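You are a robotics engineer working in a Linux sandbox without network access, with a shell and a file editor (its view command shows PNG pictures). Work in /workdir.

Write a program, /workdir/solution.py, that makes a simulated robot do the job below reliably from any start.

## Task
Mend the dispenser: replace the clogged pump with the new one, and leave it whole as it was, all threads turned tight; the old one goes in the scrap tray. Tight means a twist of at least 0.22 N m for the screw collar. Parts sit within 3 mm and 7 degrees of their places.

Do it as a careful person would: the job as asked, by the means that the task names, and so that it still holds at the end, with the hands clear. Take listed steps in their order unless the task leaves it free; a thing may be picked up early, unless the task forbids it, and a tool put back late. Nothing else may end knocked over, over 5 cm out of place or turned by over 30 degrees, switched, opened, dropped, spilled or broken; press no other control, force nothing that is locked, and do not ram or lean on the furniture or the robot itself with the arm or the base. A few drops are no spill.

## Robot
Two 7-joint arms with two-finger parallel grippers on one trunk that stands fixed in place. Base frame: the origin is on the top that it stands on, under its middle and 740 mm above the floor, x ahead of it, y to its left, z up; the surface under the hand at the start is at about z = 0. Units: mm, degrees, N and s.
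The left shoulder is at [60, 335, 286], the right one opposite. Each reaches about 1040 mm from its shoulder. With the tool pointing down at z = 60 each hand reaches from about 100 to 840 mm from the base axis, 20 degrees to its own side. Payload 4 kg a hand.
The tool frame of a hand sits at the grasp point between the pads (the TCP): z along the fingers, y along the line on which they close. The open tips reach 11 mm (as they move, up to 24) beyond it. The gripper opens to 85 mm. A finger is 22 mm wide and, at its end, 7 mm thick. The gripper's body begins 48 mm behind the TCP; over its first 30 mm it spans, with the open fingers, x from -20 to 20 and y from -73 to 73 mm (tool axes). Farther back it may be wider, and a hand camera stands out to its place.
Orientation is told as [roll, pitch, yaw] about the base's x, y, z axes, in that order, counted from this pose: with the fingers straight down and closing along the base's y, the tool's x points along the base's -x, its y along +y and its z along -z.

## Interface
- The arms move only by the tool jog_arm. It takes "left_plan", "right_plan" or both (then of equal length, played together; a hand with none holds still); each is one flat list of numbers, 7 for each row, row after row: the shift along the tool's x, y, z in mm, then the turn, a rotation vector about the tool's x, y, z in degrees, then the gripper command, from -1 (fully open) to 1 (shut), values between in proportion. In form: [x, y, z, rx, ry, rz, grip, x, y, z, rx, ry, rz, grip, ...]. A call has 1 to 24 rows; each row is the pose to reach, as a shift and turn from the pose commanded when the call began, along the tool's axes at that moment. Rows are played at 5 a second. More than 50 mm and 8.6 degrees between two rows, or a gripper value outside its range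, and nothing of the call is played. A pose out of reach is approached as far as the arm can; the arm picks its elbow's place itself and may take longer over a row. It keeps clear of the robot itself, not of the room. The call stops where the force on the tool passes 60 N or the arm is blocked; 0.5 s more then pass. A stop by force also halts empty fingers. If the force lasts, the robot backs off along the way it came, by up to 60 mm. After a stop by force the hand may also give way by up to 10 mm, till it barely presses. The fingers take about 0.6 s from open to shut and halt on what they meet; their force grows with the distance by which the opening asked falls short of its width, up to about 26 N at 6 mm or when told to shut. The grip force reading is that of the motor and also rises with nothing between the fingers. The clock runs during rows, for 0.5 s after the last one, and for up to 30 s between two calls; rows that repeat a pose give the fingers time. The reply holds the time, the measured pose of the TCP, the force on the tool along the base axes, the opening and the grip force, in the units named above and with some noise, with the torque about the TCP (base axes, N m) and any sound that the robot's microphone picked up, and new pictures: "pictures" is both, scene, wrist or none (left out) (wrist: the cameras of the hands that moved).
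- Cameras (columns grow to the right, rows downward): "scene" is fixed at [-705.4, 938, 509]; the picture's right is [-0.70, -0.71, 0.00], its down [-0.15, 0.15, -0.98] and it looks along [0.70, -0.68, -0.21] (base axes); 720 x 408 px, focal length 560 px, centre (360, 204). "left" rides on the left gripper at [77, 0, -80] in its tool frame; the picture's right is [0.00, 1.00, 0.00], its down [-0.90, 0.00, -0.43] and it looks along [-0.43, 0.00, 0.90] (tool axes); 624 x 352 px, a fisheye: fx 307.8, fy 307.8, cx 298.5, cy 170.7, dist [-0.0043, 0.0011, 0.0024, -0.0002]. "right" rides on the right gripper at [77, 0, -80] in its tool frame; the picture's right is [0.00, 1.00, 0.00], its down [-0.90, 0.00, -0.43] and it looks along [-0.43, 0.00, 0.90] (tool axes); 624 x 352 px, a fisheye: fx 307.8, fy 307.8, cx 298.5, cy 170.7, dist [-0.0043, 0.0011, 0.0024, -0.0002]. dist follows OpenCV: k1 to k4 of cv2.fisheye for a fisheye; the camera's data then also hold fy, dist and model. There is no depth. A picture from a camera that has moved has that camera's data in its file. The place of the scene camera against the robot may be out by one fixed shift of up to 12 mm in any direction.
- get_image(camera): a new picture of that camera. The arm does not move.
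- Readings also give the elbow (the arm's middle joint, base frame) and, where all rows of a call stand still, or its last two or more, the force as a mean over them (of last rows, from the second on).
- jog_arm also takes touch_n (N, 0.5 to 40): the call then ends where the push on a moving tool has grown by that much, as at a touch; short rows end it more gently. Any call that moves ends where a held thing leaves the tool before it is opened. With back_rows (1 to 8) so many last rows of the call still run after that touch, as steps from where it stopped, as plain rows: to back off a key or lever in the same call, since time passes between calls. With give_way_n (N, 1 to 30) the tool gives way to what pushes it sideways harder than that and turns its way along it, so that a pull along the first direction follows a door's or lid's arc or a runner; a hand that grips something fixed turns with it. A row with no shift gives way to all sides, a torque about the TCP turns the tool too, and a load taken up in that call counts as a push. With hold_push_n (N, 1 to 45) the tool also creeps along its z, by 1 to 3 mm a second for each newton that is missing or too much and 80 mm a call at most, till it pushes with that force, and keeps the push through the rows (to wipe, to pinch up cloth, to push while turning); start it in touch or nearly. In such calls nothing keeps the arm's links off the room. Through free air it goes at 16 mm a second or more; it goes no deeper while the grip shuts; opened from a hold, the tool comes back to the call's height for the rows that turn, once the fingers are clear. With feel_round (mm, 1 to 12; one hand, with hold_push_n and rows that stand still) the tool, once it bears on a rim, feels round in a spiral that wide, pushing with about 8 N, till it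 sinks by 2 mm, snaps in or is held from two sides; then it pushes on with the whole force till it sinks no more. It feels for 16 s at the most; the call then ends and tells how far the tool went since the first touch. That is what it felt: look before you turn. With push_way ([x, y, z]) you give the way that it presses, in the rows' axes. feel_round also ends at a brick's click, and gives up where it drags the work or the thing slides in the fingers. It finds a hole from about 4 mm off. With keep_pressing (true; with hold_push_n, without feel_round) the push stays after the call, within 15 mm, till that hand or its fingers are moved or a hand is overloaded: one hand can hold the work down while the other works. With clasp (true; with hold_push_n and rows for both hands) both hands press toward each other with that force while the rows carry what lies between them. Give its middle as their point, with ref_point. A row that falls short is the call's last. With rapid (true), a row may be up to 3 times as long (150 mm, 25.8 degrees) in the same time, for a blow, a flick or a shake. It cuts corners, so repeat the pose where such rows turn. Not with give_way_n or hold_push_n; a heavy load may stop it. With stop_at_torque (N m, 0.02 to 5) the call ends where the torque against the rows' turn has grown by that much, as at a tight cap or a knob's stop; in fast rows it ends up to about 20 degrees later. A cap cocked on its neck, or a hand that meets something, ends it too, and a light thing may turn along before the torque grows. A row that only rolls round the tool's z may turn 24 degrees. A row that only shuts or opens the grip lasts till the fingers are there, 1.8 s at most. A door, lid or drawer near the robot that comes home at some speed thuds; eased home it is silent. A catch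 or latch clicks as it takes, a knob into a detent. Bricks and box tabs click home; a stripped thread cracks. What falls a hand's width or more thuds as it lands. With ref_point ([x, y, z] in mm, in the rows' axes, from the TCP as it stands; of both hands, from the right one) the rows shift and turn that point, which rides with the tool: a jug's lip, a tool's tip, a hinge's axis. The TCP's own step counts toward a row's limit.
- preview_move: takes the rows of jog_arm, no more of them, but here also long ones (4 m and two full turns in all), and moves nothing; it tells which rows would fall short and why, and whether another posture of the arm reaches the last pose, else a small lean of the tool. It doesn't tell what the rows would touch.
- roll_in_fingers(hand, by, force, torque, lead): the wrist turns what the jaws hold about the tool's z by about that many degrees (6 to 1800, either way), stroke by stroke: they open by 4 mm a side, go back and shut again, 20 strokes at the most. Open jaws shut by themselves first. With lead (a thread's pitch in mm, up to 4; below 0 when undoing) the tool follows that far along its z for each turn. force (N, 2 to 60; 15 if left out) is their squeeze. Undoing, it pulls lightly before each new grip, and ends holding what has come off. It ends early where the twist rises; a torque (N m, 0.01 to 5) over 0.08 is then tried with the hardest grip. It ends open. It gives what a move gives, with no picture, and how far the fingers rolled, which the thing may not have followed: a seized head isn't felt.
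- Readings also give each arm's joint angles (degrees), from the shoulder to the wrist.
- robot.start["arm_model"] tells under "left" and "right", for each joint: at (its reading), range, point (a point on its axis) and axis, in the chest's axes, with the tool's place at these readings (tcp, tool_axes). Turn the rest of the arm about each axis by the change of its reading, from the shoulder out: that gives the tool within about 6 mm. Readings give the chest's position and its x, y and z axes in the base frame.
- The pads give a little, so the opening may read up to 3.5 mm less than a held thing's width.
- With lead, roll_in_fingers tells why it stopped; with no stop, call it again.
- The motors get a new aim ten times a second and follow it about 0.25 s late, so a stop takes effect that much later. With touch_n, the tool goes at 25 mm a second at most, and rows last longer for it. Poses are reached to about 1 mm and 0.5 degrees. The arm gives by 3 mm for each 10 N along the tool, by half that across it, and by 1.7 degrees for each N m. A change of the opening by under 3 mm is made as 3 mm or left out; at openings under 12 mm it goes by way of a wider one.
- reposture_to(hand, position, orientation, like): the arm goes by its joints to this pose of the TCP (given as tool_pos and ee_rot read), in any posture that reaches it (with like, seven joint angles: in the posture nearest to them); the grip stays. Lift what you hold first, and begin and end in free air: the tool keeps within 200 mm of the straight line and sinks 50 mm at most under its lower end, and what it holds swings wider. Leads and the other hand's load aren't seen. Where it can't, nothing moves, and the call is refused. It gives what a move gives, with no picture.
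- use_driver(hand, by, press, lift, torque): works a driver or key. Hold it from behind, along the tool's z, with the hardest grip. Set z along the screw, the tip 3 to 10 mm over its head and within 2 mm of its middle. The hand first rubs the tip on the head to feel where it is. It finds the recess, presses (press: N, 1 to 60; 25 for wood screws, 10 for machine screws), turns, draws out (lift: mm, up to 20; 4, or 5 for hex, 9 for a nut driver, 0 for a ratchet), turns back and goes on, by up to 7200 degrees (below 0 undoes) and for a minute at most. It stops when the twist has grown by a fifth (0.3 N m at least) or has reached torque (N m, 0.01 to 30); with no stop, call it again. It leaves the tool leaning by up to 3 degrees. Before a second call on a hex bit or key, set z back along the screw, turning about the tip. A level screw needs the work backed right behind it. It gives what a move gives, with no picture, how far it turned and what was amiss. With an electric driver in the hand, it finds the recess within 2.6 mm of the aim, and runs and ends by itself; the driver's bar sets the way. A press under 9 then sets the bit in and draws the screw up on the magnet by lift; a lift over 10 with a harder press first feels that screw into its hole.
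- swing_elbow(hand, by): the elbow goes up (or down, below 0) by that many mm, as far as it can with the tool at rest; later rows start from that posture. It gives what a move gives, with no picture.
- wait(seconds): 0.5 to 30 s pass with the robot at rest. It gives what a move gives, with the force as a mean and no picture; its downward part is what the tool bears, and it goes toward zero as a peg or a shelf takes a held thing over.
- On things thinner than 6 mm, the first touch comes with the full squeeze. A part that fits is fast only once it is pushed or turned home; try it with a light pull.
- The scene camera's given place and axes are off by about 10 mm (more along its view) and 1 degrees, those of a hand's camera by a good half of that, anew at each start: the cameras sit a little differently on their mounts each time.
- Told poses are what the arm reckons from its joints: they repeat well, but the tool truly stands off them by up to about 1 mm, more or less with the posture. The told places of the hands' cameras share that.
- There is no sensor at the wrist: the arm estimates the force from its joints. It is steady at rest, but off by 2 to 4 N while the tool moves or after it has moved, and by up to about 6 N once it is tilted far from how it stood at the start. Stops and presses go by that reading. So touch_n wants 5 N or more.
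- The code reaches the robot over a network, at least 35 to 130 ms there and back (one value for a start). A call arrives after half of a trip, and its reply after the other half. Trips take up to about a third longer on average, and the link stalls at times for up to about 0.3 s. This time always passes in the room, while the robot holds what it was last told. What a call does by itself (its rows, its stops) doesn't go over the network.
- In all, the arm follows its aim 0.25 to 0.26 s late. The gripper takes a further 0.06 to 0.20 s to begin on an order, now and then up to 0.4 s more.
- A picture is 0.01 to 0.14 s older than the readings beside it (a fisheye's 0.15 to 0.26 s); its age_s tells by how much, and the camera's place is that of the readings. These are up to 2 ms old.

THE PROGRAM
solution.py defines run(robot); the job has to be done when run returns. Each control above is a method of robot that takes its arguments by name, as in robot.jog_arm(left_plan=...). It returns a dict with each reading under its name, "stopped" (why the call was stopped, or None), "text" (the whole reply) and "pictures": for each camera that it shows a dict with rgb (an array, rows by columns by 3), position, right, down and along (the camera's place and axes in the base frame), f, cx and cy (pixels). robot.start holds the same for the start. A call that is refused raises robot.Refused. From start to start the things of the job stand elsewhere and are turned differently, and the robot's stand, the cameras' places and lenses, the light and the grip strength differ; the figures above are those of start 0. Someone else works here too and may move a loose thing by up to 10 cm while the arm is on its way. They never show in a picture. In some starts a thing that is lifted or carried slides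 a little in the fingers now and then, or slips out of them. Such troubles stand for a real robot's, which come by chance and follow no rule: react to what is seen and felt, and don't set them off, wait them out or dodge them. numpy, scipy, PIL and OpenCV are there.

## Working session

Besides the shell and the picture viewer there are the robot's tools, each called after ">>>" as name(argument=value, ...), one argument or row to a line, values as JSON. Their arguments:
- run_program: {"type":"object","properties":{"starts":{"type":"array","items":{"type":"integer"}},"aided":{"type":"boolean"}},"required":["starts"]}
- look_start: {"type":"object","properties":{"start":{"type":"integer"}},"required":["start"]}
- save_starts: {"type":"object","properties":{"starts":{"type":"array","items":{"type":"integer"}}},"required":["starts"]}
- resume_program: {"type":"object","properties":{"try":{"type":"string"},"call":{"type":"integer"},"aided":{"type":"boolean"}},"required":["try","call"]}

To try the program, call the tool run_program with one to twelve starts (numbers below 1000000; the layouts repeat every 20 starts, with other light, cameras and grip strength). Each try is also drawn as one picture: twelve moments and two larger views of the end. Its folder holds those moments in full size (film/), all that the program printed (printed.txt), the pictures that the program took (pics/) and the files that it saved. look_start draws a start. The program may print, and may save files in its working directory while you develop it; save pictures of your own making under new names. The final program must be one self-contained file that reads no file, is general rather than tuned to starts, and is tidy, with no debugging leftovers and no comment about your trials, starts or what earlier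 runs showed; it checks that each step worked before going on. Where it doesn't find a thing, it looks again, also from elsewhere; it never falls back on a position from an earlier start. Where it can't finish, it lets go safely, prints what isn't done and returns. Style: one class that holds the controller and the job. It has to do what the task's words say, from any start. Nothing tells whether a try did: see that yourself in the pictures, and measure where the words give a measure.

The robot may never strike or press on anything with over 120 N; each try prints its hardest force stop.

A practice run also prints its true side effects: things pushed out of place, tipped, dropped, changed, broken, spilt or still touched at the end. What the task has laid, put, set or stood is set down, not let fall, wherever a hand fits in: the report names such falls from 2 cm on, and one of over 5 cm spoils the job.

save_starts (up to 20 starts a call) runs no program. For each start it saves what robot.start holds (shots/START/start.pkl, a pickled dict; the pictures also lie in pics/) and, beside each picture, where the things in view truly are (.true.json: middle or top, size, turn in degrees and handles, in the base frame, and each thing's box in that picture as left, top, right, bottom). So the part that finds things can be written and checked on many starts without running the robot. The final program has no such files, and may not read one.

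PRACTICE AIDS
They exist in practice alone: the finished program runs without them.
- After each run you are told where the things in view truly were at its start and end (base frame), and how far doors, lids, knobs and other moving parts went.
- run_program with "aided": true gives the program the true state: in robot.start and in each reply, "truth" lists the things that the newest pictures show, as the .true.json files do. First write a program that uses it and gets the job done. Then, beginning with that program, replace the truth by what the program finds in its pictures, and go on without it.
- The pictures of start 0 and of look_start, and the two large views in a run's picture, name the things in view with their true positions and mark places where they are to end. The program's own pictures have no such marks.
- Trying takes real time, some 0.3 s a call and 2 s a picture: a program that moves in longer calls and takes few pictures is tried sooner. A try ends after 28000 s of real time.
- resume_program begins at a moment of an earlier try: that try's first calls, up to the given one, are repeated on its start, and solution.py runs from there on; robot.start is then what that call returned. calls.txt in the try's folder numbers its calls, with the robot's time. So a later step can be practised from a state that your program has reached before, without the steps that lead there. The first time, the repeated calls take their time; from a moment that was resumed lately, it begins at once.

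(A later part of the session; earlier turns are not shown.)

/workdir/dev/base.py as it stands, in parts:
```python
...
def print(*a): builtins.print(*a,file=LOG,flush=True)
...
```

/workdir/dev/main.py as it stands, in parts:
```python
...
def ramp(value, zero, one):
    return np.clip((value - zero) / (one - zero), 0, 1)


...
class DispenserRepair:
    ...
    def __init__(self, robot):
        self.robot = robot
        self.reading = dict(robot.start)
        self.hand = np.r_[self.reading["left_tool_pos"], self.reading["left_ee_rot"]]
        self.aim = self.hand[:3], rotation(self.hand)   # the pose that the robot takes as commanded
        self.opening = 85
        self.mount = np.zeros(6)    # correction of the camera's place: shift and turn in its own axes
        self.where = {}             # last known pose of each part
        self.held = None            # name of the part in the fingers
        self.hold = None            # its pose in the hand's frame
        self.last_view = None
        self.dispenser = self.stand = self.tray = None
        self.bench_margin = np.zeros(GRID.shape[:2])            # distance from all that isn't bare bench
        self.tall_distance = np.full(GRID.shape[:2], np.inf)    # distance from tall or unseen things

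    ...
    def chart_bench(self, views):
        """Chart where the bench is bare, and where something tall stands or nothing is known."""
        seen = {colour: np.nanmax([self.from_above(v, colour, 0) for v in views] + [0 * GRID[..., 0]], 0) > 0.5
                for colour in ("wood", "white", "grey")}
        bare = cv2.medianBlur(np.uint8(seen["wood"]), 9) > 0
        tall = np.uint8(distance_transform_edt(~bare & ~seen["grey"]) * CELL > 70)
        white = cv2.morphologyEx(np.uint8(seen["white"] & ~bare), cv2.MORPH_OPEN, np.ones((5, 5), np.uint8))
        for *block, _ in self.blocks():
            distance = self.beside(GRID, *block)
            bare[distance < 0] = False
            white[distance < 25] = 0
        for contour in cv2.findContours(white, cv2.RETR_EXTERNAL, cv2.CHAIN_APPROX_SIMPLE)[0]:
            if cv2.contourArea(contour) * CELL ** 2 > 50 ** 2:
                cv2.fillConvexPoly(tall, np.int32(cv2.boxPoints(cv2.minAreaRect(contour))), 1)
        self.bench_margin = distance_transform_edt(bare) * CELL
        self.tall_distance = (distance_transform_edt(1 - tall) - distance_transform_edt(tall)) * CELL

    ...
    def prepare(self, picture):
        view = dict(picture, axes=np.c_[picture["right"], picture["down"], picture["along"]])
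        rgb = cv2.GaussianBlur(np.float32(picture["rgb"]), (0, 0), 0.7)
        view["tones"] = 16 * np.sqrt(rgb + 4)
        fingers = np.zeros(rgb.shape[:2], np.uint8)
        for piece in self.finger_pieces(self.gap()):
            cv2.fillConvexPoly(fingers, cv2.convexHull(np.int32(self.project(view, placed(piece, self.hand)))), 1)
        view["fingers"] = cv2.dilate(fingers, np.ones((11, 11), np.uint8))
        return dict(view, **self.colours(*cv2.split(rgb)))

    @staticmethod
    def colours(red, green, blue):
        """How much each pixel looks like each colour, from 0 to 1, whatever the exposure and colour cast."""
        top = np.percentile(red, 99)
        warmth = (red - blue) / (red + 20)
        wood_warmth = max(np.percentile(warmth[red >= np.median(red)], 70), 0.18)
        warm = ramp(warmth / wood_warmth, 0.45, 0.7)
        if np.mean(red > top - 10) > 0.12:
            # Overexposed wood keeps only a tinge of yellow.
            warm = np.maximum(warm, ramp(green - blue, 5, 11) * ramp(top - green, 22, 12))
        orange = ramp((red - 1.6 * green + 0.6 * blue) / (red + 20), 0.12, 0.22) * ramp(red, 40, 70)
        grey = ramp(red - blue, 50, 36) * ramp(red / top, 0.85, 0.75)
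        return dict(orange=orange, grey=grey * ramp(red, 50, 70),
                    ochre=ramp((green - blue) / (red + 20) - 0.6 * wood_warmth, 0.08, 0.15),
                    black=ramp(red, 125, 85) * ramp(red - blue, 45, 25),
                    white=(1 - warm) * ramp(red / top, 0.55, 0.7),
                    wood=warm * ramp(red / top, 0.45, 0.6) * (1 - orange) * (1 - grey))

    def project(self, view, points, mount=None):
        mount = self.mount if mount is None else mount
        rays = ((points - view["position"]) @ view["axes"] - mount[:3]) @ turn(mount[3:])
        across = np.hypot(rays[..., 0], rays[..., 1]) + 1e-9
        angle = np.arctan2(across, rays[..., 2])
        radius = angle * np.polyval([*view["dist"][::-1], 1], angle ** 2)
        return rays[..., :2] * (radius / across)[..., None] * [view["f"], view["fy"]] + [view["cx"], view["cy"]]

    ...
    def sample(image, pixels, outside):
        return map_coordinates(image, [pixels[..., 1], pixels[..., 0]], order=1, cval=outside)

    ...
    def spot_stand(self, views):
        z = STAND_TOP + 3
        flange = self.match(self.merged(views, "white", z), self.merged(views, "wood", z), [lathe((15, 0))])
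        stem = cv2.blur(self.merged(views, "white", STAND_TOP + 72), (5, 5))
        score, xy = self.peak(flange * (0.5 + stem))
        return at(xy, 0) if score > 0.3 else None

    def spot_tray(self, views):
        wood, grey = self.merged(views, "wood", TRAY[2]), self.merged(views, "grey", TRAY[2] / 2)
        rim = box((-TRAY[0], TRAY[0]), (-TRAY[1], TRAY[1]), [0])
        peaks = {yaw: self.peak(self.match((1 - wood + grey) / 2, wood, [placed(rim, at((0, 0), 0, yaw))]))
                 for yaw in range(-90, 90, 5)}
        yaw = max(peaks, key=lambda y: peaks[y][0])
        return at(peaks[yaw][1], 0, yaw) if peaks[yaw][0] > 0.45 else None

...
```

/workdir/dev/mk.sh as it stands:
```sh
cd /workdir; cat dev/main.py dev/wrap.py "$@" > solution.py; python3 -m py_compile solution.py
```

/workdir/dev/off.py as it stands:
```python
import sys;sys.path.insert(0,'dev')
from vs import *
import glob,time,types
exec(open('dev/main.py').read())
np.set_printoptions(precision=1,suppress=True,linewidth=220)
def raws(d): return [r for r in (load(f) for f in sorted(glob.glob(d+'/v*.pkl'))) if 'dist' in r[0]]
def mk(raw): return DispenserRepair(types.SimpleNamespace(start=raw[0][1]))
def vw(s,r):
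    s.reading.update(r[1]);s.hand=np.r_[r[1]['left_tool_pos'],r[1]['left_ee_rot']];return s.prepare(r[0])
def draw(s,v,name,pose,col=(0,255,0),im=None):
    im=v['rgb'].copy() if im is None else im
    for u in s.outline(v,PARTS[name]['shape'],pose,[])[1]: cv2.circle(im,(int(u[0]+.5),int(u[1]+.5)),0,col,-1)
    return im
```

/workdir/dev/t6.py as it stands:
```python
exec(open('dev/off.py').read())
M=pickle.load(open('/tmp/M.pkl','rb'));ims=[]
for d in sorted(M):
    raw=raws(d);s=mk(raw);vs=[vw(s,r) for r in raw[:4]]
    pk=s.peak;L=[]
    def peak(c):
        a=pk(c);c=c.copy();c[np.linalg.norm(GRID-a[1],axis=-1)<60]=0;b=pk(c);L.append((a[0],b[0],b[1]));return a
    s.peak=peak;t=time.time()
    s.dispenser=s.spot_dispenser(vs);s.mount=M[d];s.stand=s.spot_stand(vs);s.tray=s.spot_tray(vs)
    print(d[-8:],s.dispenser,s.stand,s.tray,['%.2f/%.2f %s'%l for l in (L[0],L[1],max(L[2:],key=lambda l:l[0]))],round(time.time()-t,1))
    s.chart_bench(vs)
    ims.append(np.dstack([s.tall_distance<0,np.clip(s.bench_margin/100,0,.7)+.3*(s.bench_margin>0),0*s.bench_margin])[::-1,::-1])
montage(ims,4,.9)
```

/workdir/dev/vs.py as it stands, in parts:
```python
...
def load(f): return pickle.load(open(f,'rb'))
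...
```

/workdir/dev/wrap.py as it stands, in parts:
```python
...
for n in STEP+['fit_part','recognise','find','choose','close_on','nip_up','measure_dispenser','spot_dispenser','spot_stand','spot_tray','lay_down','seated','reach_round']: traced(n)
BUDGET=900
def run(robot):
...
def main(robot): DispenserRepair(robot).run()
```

View /tmp/s.png

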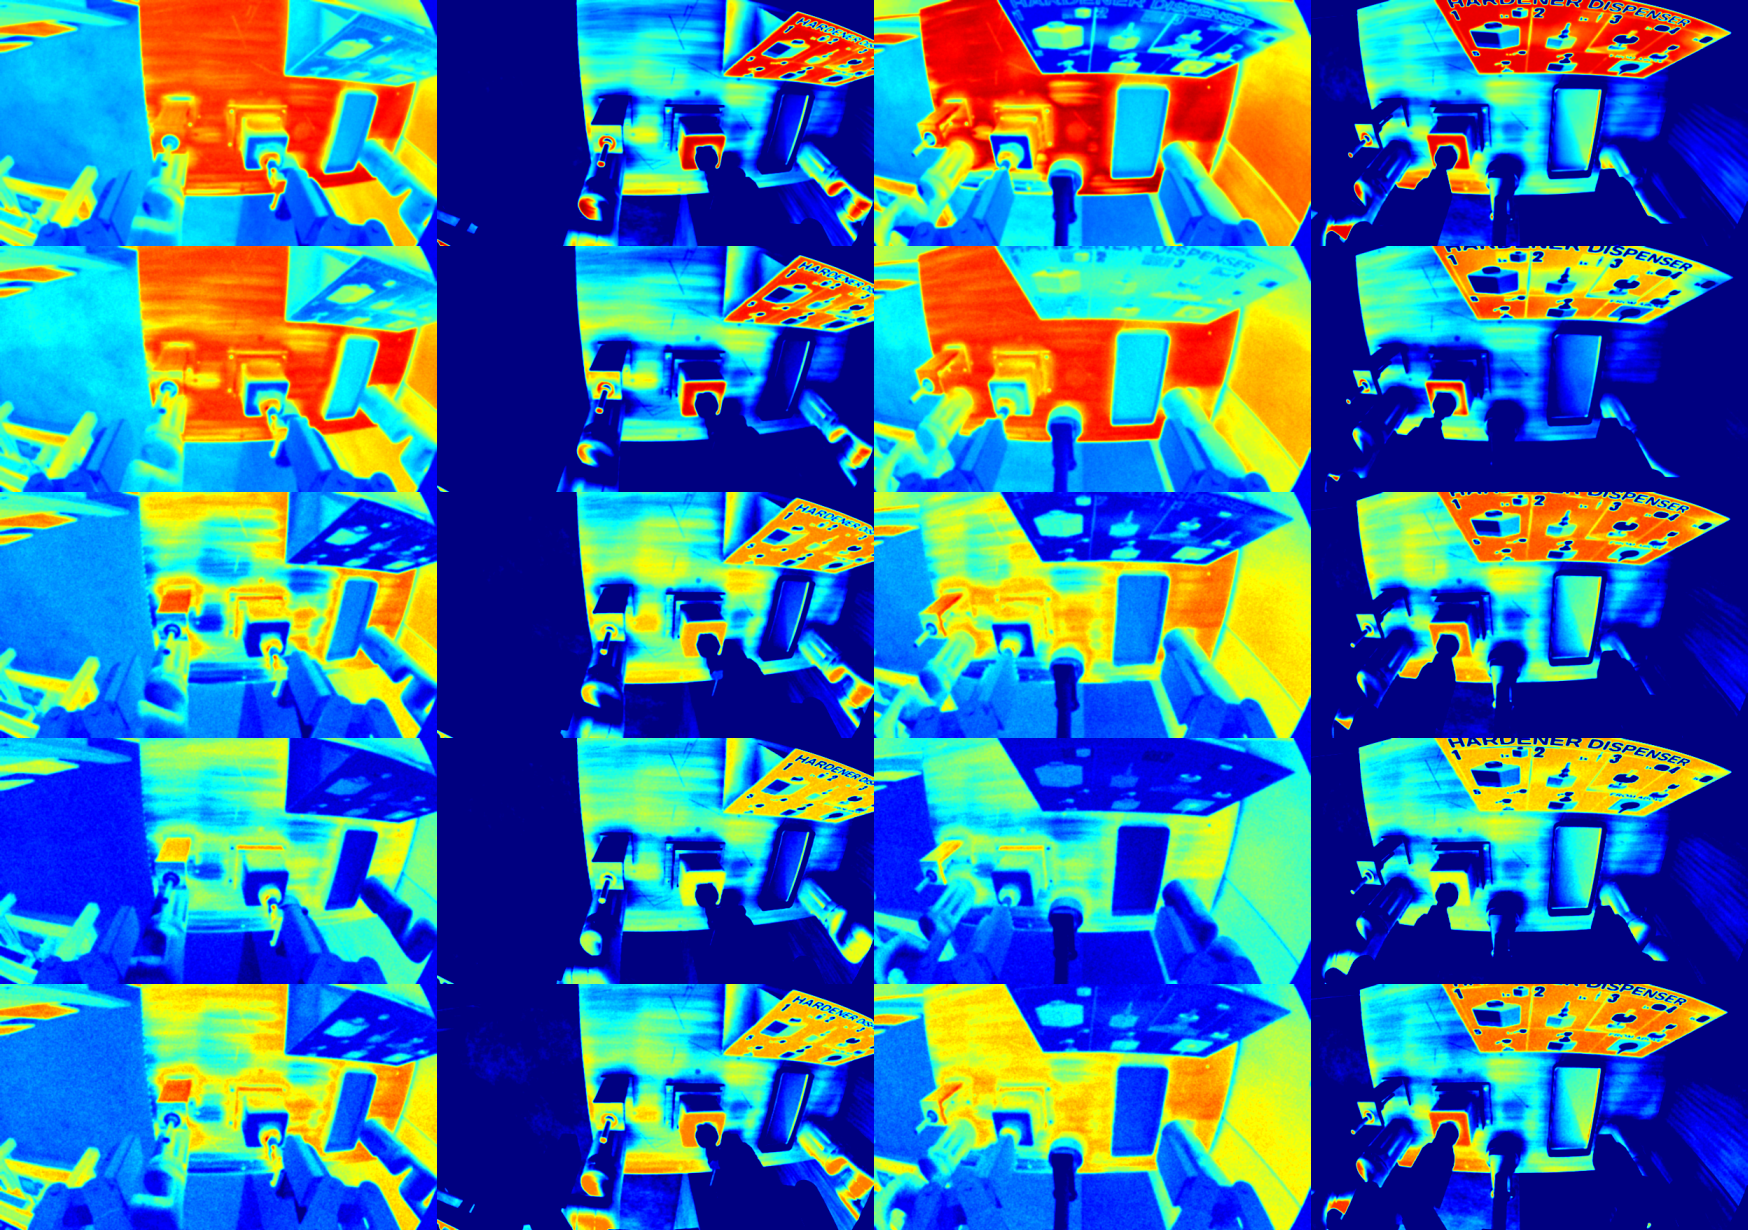

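```bash
cd /workdir && cat > dev/t8.py <<'E'
exec(open('dev/off.py').read())
np.set_printoptions(precision=2)
M=pickle.load(open('/tmp/M.pkl','rb'))
for d in sorted(M):
    raw=raws(d)[:4];s=mk(raw);s.mount=M[d]
    out=[]
    for r in raw:
        v=vw(s,r);rgb=cv2.GaussianBlur(np.float32(v['rgb']),(0,0),1.5)
        px=rgb[(rgb.min(2)>80)&(rgb.max(2)<0.95*np.percentile(rgb,99))]
        w=px[:,0]/px[:,2]
        n=px[w<np.percentile(w,20)];n=np.median(n/n[:,1:2],0)
        out.append(n[::2])
        pk=lambda p:np.array([s.sample(rgb[...,c],s.project(v,np.array([p],float)),0)[0] for c in range(3)])
        if r is raw[2]: ref=[(pk(p)/pk(p)[1])[::2] for p in ([185,135,125],[134,-195,2],[260,-60,0])]
    print(d[-7:],*out,'can,tray,wood',*ref)
E
python3 dev/t8.py
```

```text
start11 [1.05 0.97] [1.06 0.97] [1.04 0.98] [1.04 0.97] can,tray,wood [1.02 0.98] [1.02 0.98] [1.19 0.76]
start12 [1.06 1.  ] [1.06 0.99] [1.05 1.02] [1.06 1.  ] can,tray,wood [1.03 1.  ] [1.03 1.01] [1.2  0.79]
start13 [1.08 0.95] [1.09 0.94] [1.08 0.94] [1.06 0.95] can,tray,wood [1.03 0.95] [1.06 0.94] [1.2  0.74]
start14 [1.05 0.96] [1.06 0.95] [1.04 0.98] [1.05 0.97] can,tray,wood [1.01 0.98] [1.02 0.98] [1.19 0.76]
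start15 [1.05 0.93] [1.05 0.93] [1.04 0.93] [1.04 0.93] can,tray,wood [1.04 0.92] [1.02 0.94] [1.19 0.72]
start18 [1.02 0.97] [1.04 0.96] [1.03 0.97] [1.01 0.98] can,tray,wood [1.03 0.96] [0.99 0.98] [1.17 0.75]
start19 [1.1  0.88] [1.1  0.88] [1.09 0.88] [1.08 0.88] can,tray,wood [1.07 0.88] [1.08 0.87] [1.23 0.68]
_start6 [1.08 0.94] [1.09 0.93] [1.07 0.96] [1.08 0.94] can,tray,wood [1.04 0.95] [1.05 0.95] [1.22 0.74]
_start7 [1.05 0.96] [1.05 0.95] [1.04 0.96] [1.04 0.95] can,tray,wood [1.03 0.95] [1.02 0.95] [1.19 0.74]
_start8 [1.02 1.01] [1.03 1.01] [1.02 1.02] [1.01 1.02] can,tray,wood [1.02 1.  ] [0.99 1.02] [1.17 0.78]
_start9 [1.07 0.91] [1.08 0.91] [1.07 0.91] [1.05 0.91] can,tray,wood [1.06 0.89] [1.05 0.91] [1.22 0.7 ]
```

```bash
cd /workdir && python3 - <<'E'
s=open('dev/main.py').read()
s=s.replace('''        self.where = {}             # last''','''        self.cast = None            # how the camera shows grey
        self.where = {}             # last''')
s=s.replace('''        return dict(view, **self.colours(*cv2.split(rgb)))
''','''        if self.cast is None:
            lit = rgb[(rgb.min(2) > 80) & (rgb.max(2) < 0.95 * np.percentile(rgb, 99))]
            greys = lit[np.argsort(lit[:, 0] / lit[:, 2])[:len(lit) // 5]]
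            self.cast = np.median(greys / greys[:, 1:2], 0)
        return dict(view, **self.colours(*cv2.split(rgb / self.cast)))
''')
a=s.index('        """How much each pixel looks like each colour');b=s.index('    def project(')
s=s[:a]+'''        """How much each pixel looks like each colour, from 0 to 1, whatever the exposure."""
        top = np.percentile(green, 99)
        yellow = (green - blue) / (green + 20)
        warm = ramp(yellow, 0.08, 0.13)
        if np.mean(green > top - 10) > 0.06:
            # Overexposed wood keeps only a tinge of yellow.
            warm = np.maximum(warm, ramp(yellow, 0.02, 0.045) * ramp(top - green, 22, 12))
        orange = ramp((red - 1.6 * green + 0.6 * blue) / (red + 20), 0.12, 0.22) * ramp(red, 40, 70)
        plain = (1 - warm) * (1 - orange)
        return dict(orange=orange, ochre=ramp(yellow, 0.28, 0.36) * (1 - orange),
                    black=ramp(red, 120, 80) * ramp(red - blue, 35, 18),
                    grey=plain * ramp(green, 45, 65) * ramp(green / top, 0.9, 0.8),
                    white=plain * ramp(green / top, 0.55, 0.7),
                    wood=warm * (1 - orange) * ramp(green / top, 0.4, 0.55))

'''+s[b:]
s=s.replace("cv2.fillConvexPoly(tall, np.int32(cv2.boxPoints(cv2.minAreaRect(contour))), 1)","cv2.fillConvexPoly(tall, cv2.convexHull(contour), 1)")
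open('dev/main.py','w').write(s)
E
python3 dev/t6.py
```

```text
_start11 [157.5 100.    0.    0.    0.  182. ] [192.5 305.    0.    0.    0.    0. ] [ 142.5 -200.     0.     0.     0.     0. ] ['0.41/0.01 [ 422.5 -267.5]', '0.94/0.41 [  50.  -282.5]', '0.78/0.50 [  82.5 -200. ]'] 1.2
_start12 [150.  112.5   0.    0.    0.  176. ] [195. 305.   0.   0.   0.   0.] [ 142.5 -200.     0.     0.     0.     0. ] ['0.37/0.02 [ 410. -245.]', '0.86/0.43 [  52.5 -282.5]', '0.67/0.48 [  82.5 -202.5]'] 1.0
_start13 [155.  102.5   0.    0.    0.  174. ] [195. 305.   0.   0.   0.   0.] [ 140. -200.    0.    0.    0.    0.] ['0.38/0.02 [ 417.5 -242.5]', '0.88/0.42 [  55. -280.]', '0.80/0.50 [  80. -200.]'] 1.1
_start14 [152.5 105.    0.    0.    0.  172. ] [192.5 305.    0.    0.    0.    0. ] [ 142.5 -200.     0.     0.     0.     0. ] ['0.33/0.02 [ 405.  -252.5]', '0.88/0.43 [  52.5 -280. ]', '0.72/0.50 [  82.5 -200. ]'] 1.0
_start15 [157.5 105.    0.    0.    0.  178. ] [195.  302.5   0.    0.    0.    0. ] [ 142.5 -202.5    0.     0.     0.     0. ] ['0.45/0.02 [ 417.5 -252.5]', '0.89/0.43 [  50. -285.]', '0.80/0.54 [  82.5 -202.5]'] 1.0
_start18 [160.  102.5   0.    0.    0.  168. ] [195. 305.   0.   0.   0.   0.] [ 137.5 -197.5    0.     0.     0.     0. ] ['0.34/0.02 [ 417.5 -240. ]', '0.89/0.43 [  50.  -282.5]', '0.78/0.50 [  77.5 -190. ]'] 1.1
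_start19 [147.5 105.    0.    0.    0.  180. ] [192.5 305.    0.    0.    0.    0. ] [ 140.  -202.5    0.     0.     0.     0. ] ['0.41/0.01 [ 410.  -257.5]', '0.98/0.43 [  52.5 -282.5]', '0.80/0.53 [  80.  -202.5]'] 1.0
3_start6 [150.  102.5   0.    0.    0.  178. ] [192.5 305.    0.    0.    0.    0. ] [ 142.5 -200.     0.     0.     0.     0. ] ['0.42/0.02 [ 412.5 -245. ]', '0.83/0.43 [  50.  -282.5]', '0.72/0.50 [  82.5 -200. ]'] 1.0
3_start7 [157.5 107.5   0.    0.    0.  178. ] [195. 305.   0.   0.   0.   0.] [ 140.  -187.5    0.     0.     0.     0. ] ['0.42/0.02 [ 417.5 -245. ]', '0.86/0.43 [  50.  -282.5]', '0.79/0.51 [  80. -200.]'] 1.0
3_start8 [150. 105.   0.   0.   0. 178.] [195. 305.   0.   0.   0.   0.] [ 137.5 -200.     0.     0.     0.     0. ] ['0.43/0.02 [ 407.5 -252.5]', '0.76/0.43 [  52.5 -280. ]', '0.78/0.50 [  77.5 -200. ]'] 1.0
3_start9 [150. 105.   0.   0.   0. 176.] [195. 305.   0.   0.   0.   0.] [ 140. -200.    0.    0.    0.    0.] ['0.43/0.02 [ 407.5 -252.5]', '1.01/0.43 [  50.  -282.5]', '0.78/0.53 [  80. -200.]'] 1.0
```

View /tmp/s.png

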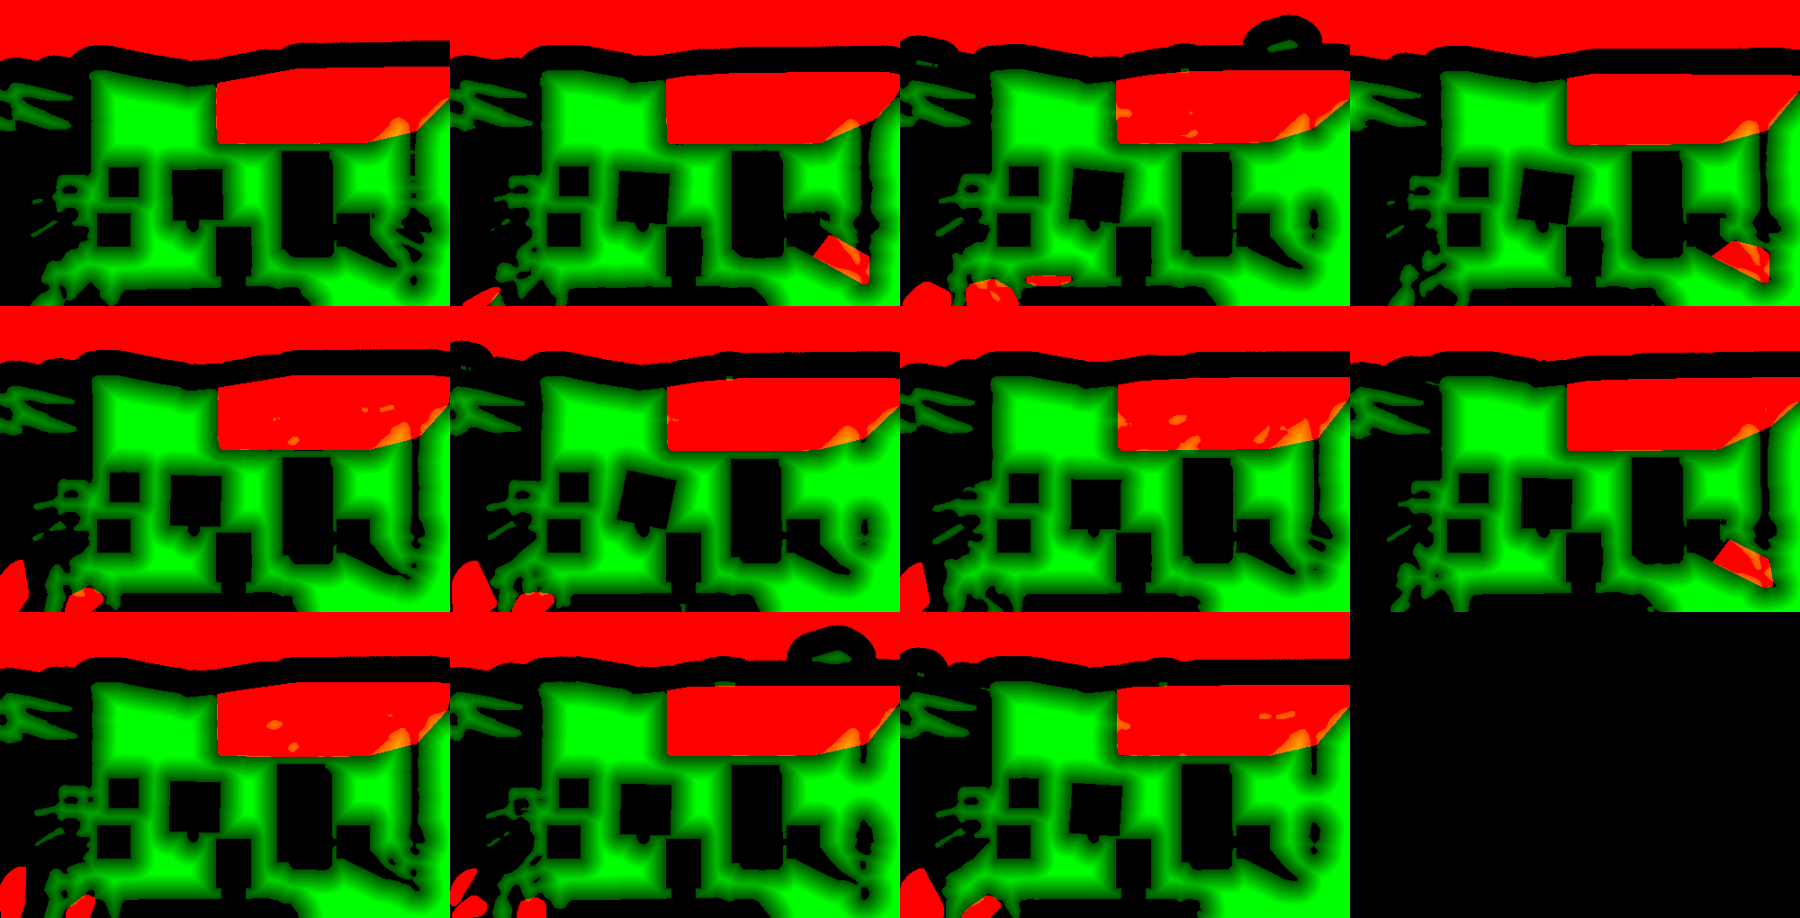

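```bash
cd /workdir && sed -i 's/return at(xy, 0) if score > 0.3 else None/return at(xy, 0) if score > 0.52 else None/; s/if peaks\[yaw\]\[0\] > 0.45 else None/if peaks[yaw][0] > 0.55 else None/' dev/main.py && sed -i 's/^BUDGET=900/BUDGET=450/' dev/wrap.py && sh dev/mk.sh
```

```text
(no output)
```

>>> run_program(
  starts=[0,17],
  aided=true,
)

```text
start 0: the program ran to its end; ended at 565 s after 228 calls; force stops 0; side effects: none; picture: runs/014_start0/film.png
truly, at the start (base frame, mm): new pump middle [194.0, 305.0, 116.0], turned -90.0 degrees; stroke sleeve middle [154.0, 105.0, 173.0], turned -90.0 degrees; pump head middle [127.0, 105.0, 218.0], turned -90.0 degrees; screw collar middle [154.0, 105.0, 146.0], turned -90.0 degrees; clogged pump middle [154.0, 105.0, 123.0], turned -90.0 degrees; scrap tray top [134.0, -195.0, 4.0], turned -90.0 degrees; leaflet middle [382.0, -186.0, 133.0], turned -90.0 degrees
truly, at the end (base frame, mm): new pump middle [194.0, 305.0, 116.0], turned -90.0 degrees; stroke sleeve middle [330.0, 240.0, 10.0], turned -90.0 degrees; pump head middle [305.0, 135.0, 16.0], turned -90.0 degrees; screw collar middle [154.0, 104.0, 155.0], turned -27.0 degrees; clogged pump middle [154.0, 105.0, 123.0], turned 169.0 degrees; scrap tray top [134.0, -195.0, 4.0], turned -90.0 degrees; leaflet middle [382.0, -186.0, 133.0], turned -90.0 degrees; slow hardener can middle [154.0, 105.0, 79.0], turned -90.0 degrees
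Trying again: the screw collar doesn't lift off.
Trying again: the screw collar doesn't lift off.
Trying again: the screw collar doesn't lift off.
Trying again: the screw collar doesn't lift off.
Stopped: the screw collar doesn't lift off. Not done: take off the screw collar; lay the clogged pump in the scrap tray; put in the new pump; screw the collar tight; put the stroke sleeve back; put the pump head back.

start 17: the program ran to its end; ended at 454 s after 223 calls; force stops 0; side effects: none; picture: runs/014_start17/film.png
truly, at the start (base frame, mm): new pump middle [194.0, 305.0, 116.0], turned -90.0 degrees; stroke sleeve middle [154.0, 105.0, 173.0], turned -90.0 degrees; pump head middle [127.0, 105.0, 218.0], turned -90.0 degrees; screw collar middle [154.0, 105.0, 146.0], turned -90.0 degrees; clogged pump middle [154.0, 105.0, 123.0], turned -90.0 degrees; scrap tray top [134.0, -195.0, 4.0], turned -90.0 degrees; leaflet middle [393.0, -165.0, 133.0], turned -90.0 degrees
truly, at the end (base frame, mm): new pump middle [194.0, 305.0, 116.0], turned -90.0 degrees; stroke sleeve middle [315.0, 135.0, 10.0], turned 0.0 degrees; pump head middle [289.0, 210.0, 16.0], turned -91.0 degrees; screw collar middle [155.0, 106.0, 155.0], turned -45.0 degrees; clogged pump middle [155.0, 106.0, 123.0], turned -90.0 degrees; scrap tray top [134.0, -195.0, 4.0], turned -90.0 degrees; leaflet middle [393.0, -165.0, 133.0], turned -90.0 degrees; slow hardener can middle [155.0, 106.0, 79.0], turned -90.0 degrees
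Trying again: the screw collar doesn't lift off.
Trying again: the screw collar doesn't lift off.
Trying again: the screw collar doesn't lift off.
Trying again: the screw collar doesn't lift off.
Stopped: the screw collar doesn't lift off. Not done: take off the screw collar; lay the clogged pump in the scrap tray; put in the new pump; screw the collar tight; put the stroke sleeve back; put the pump head back.
```

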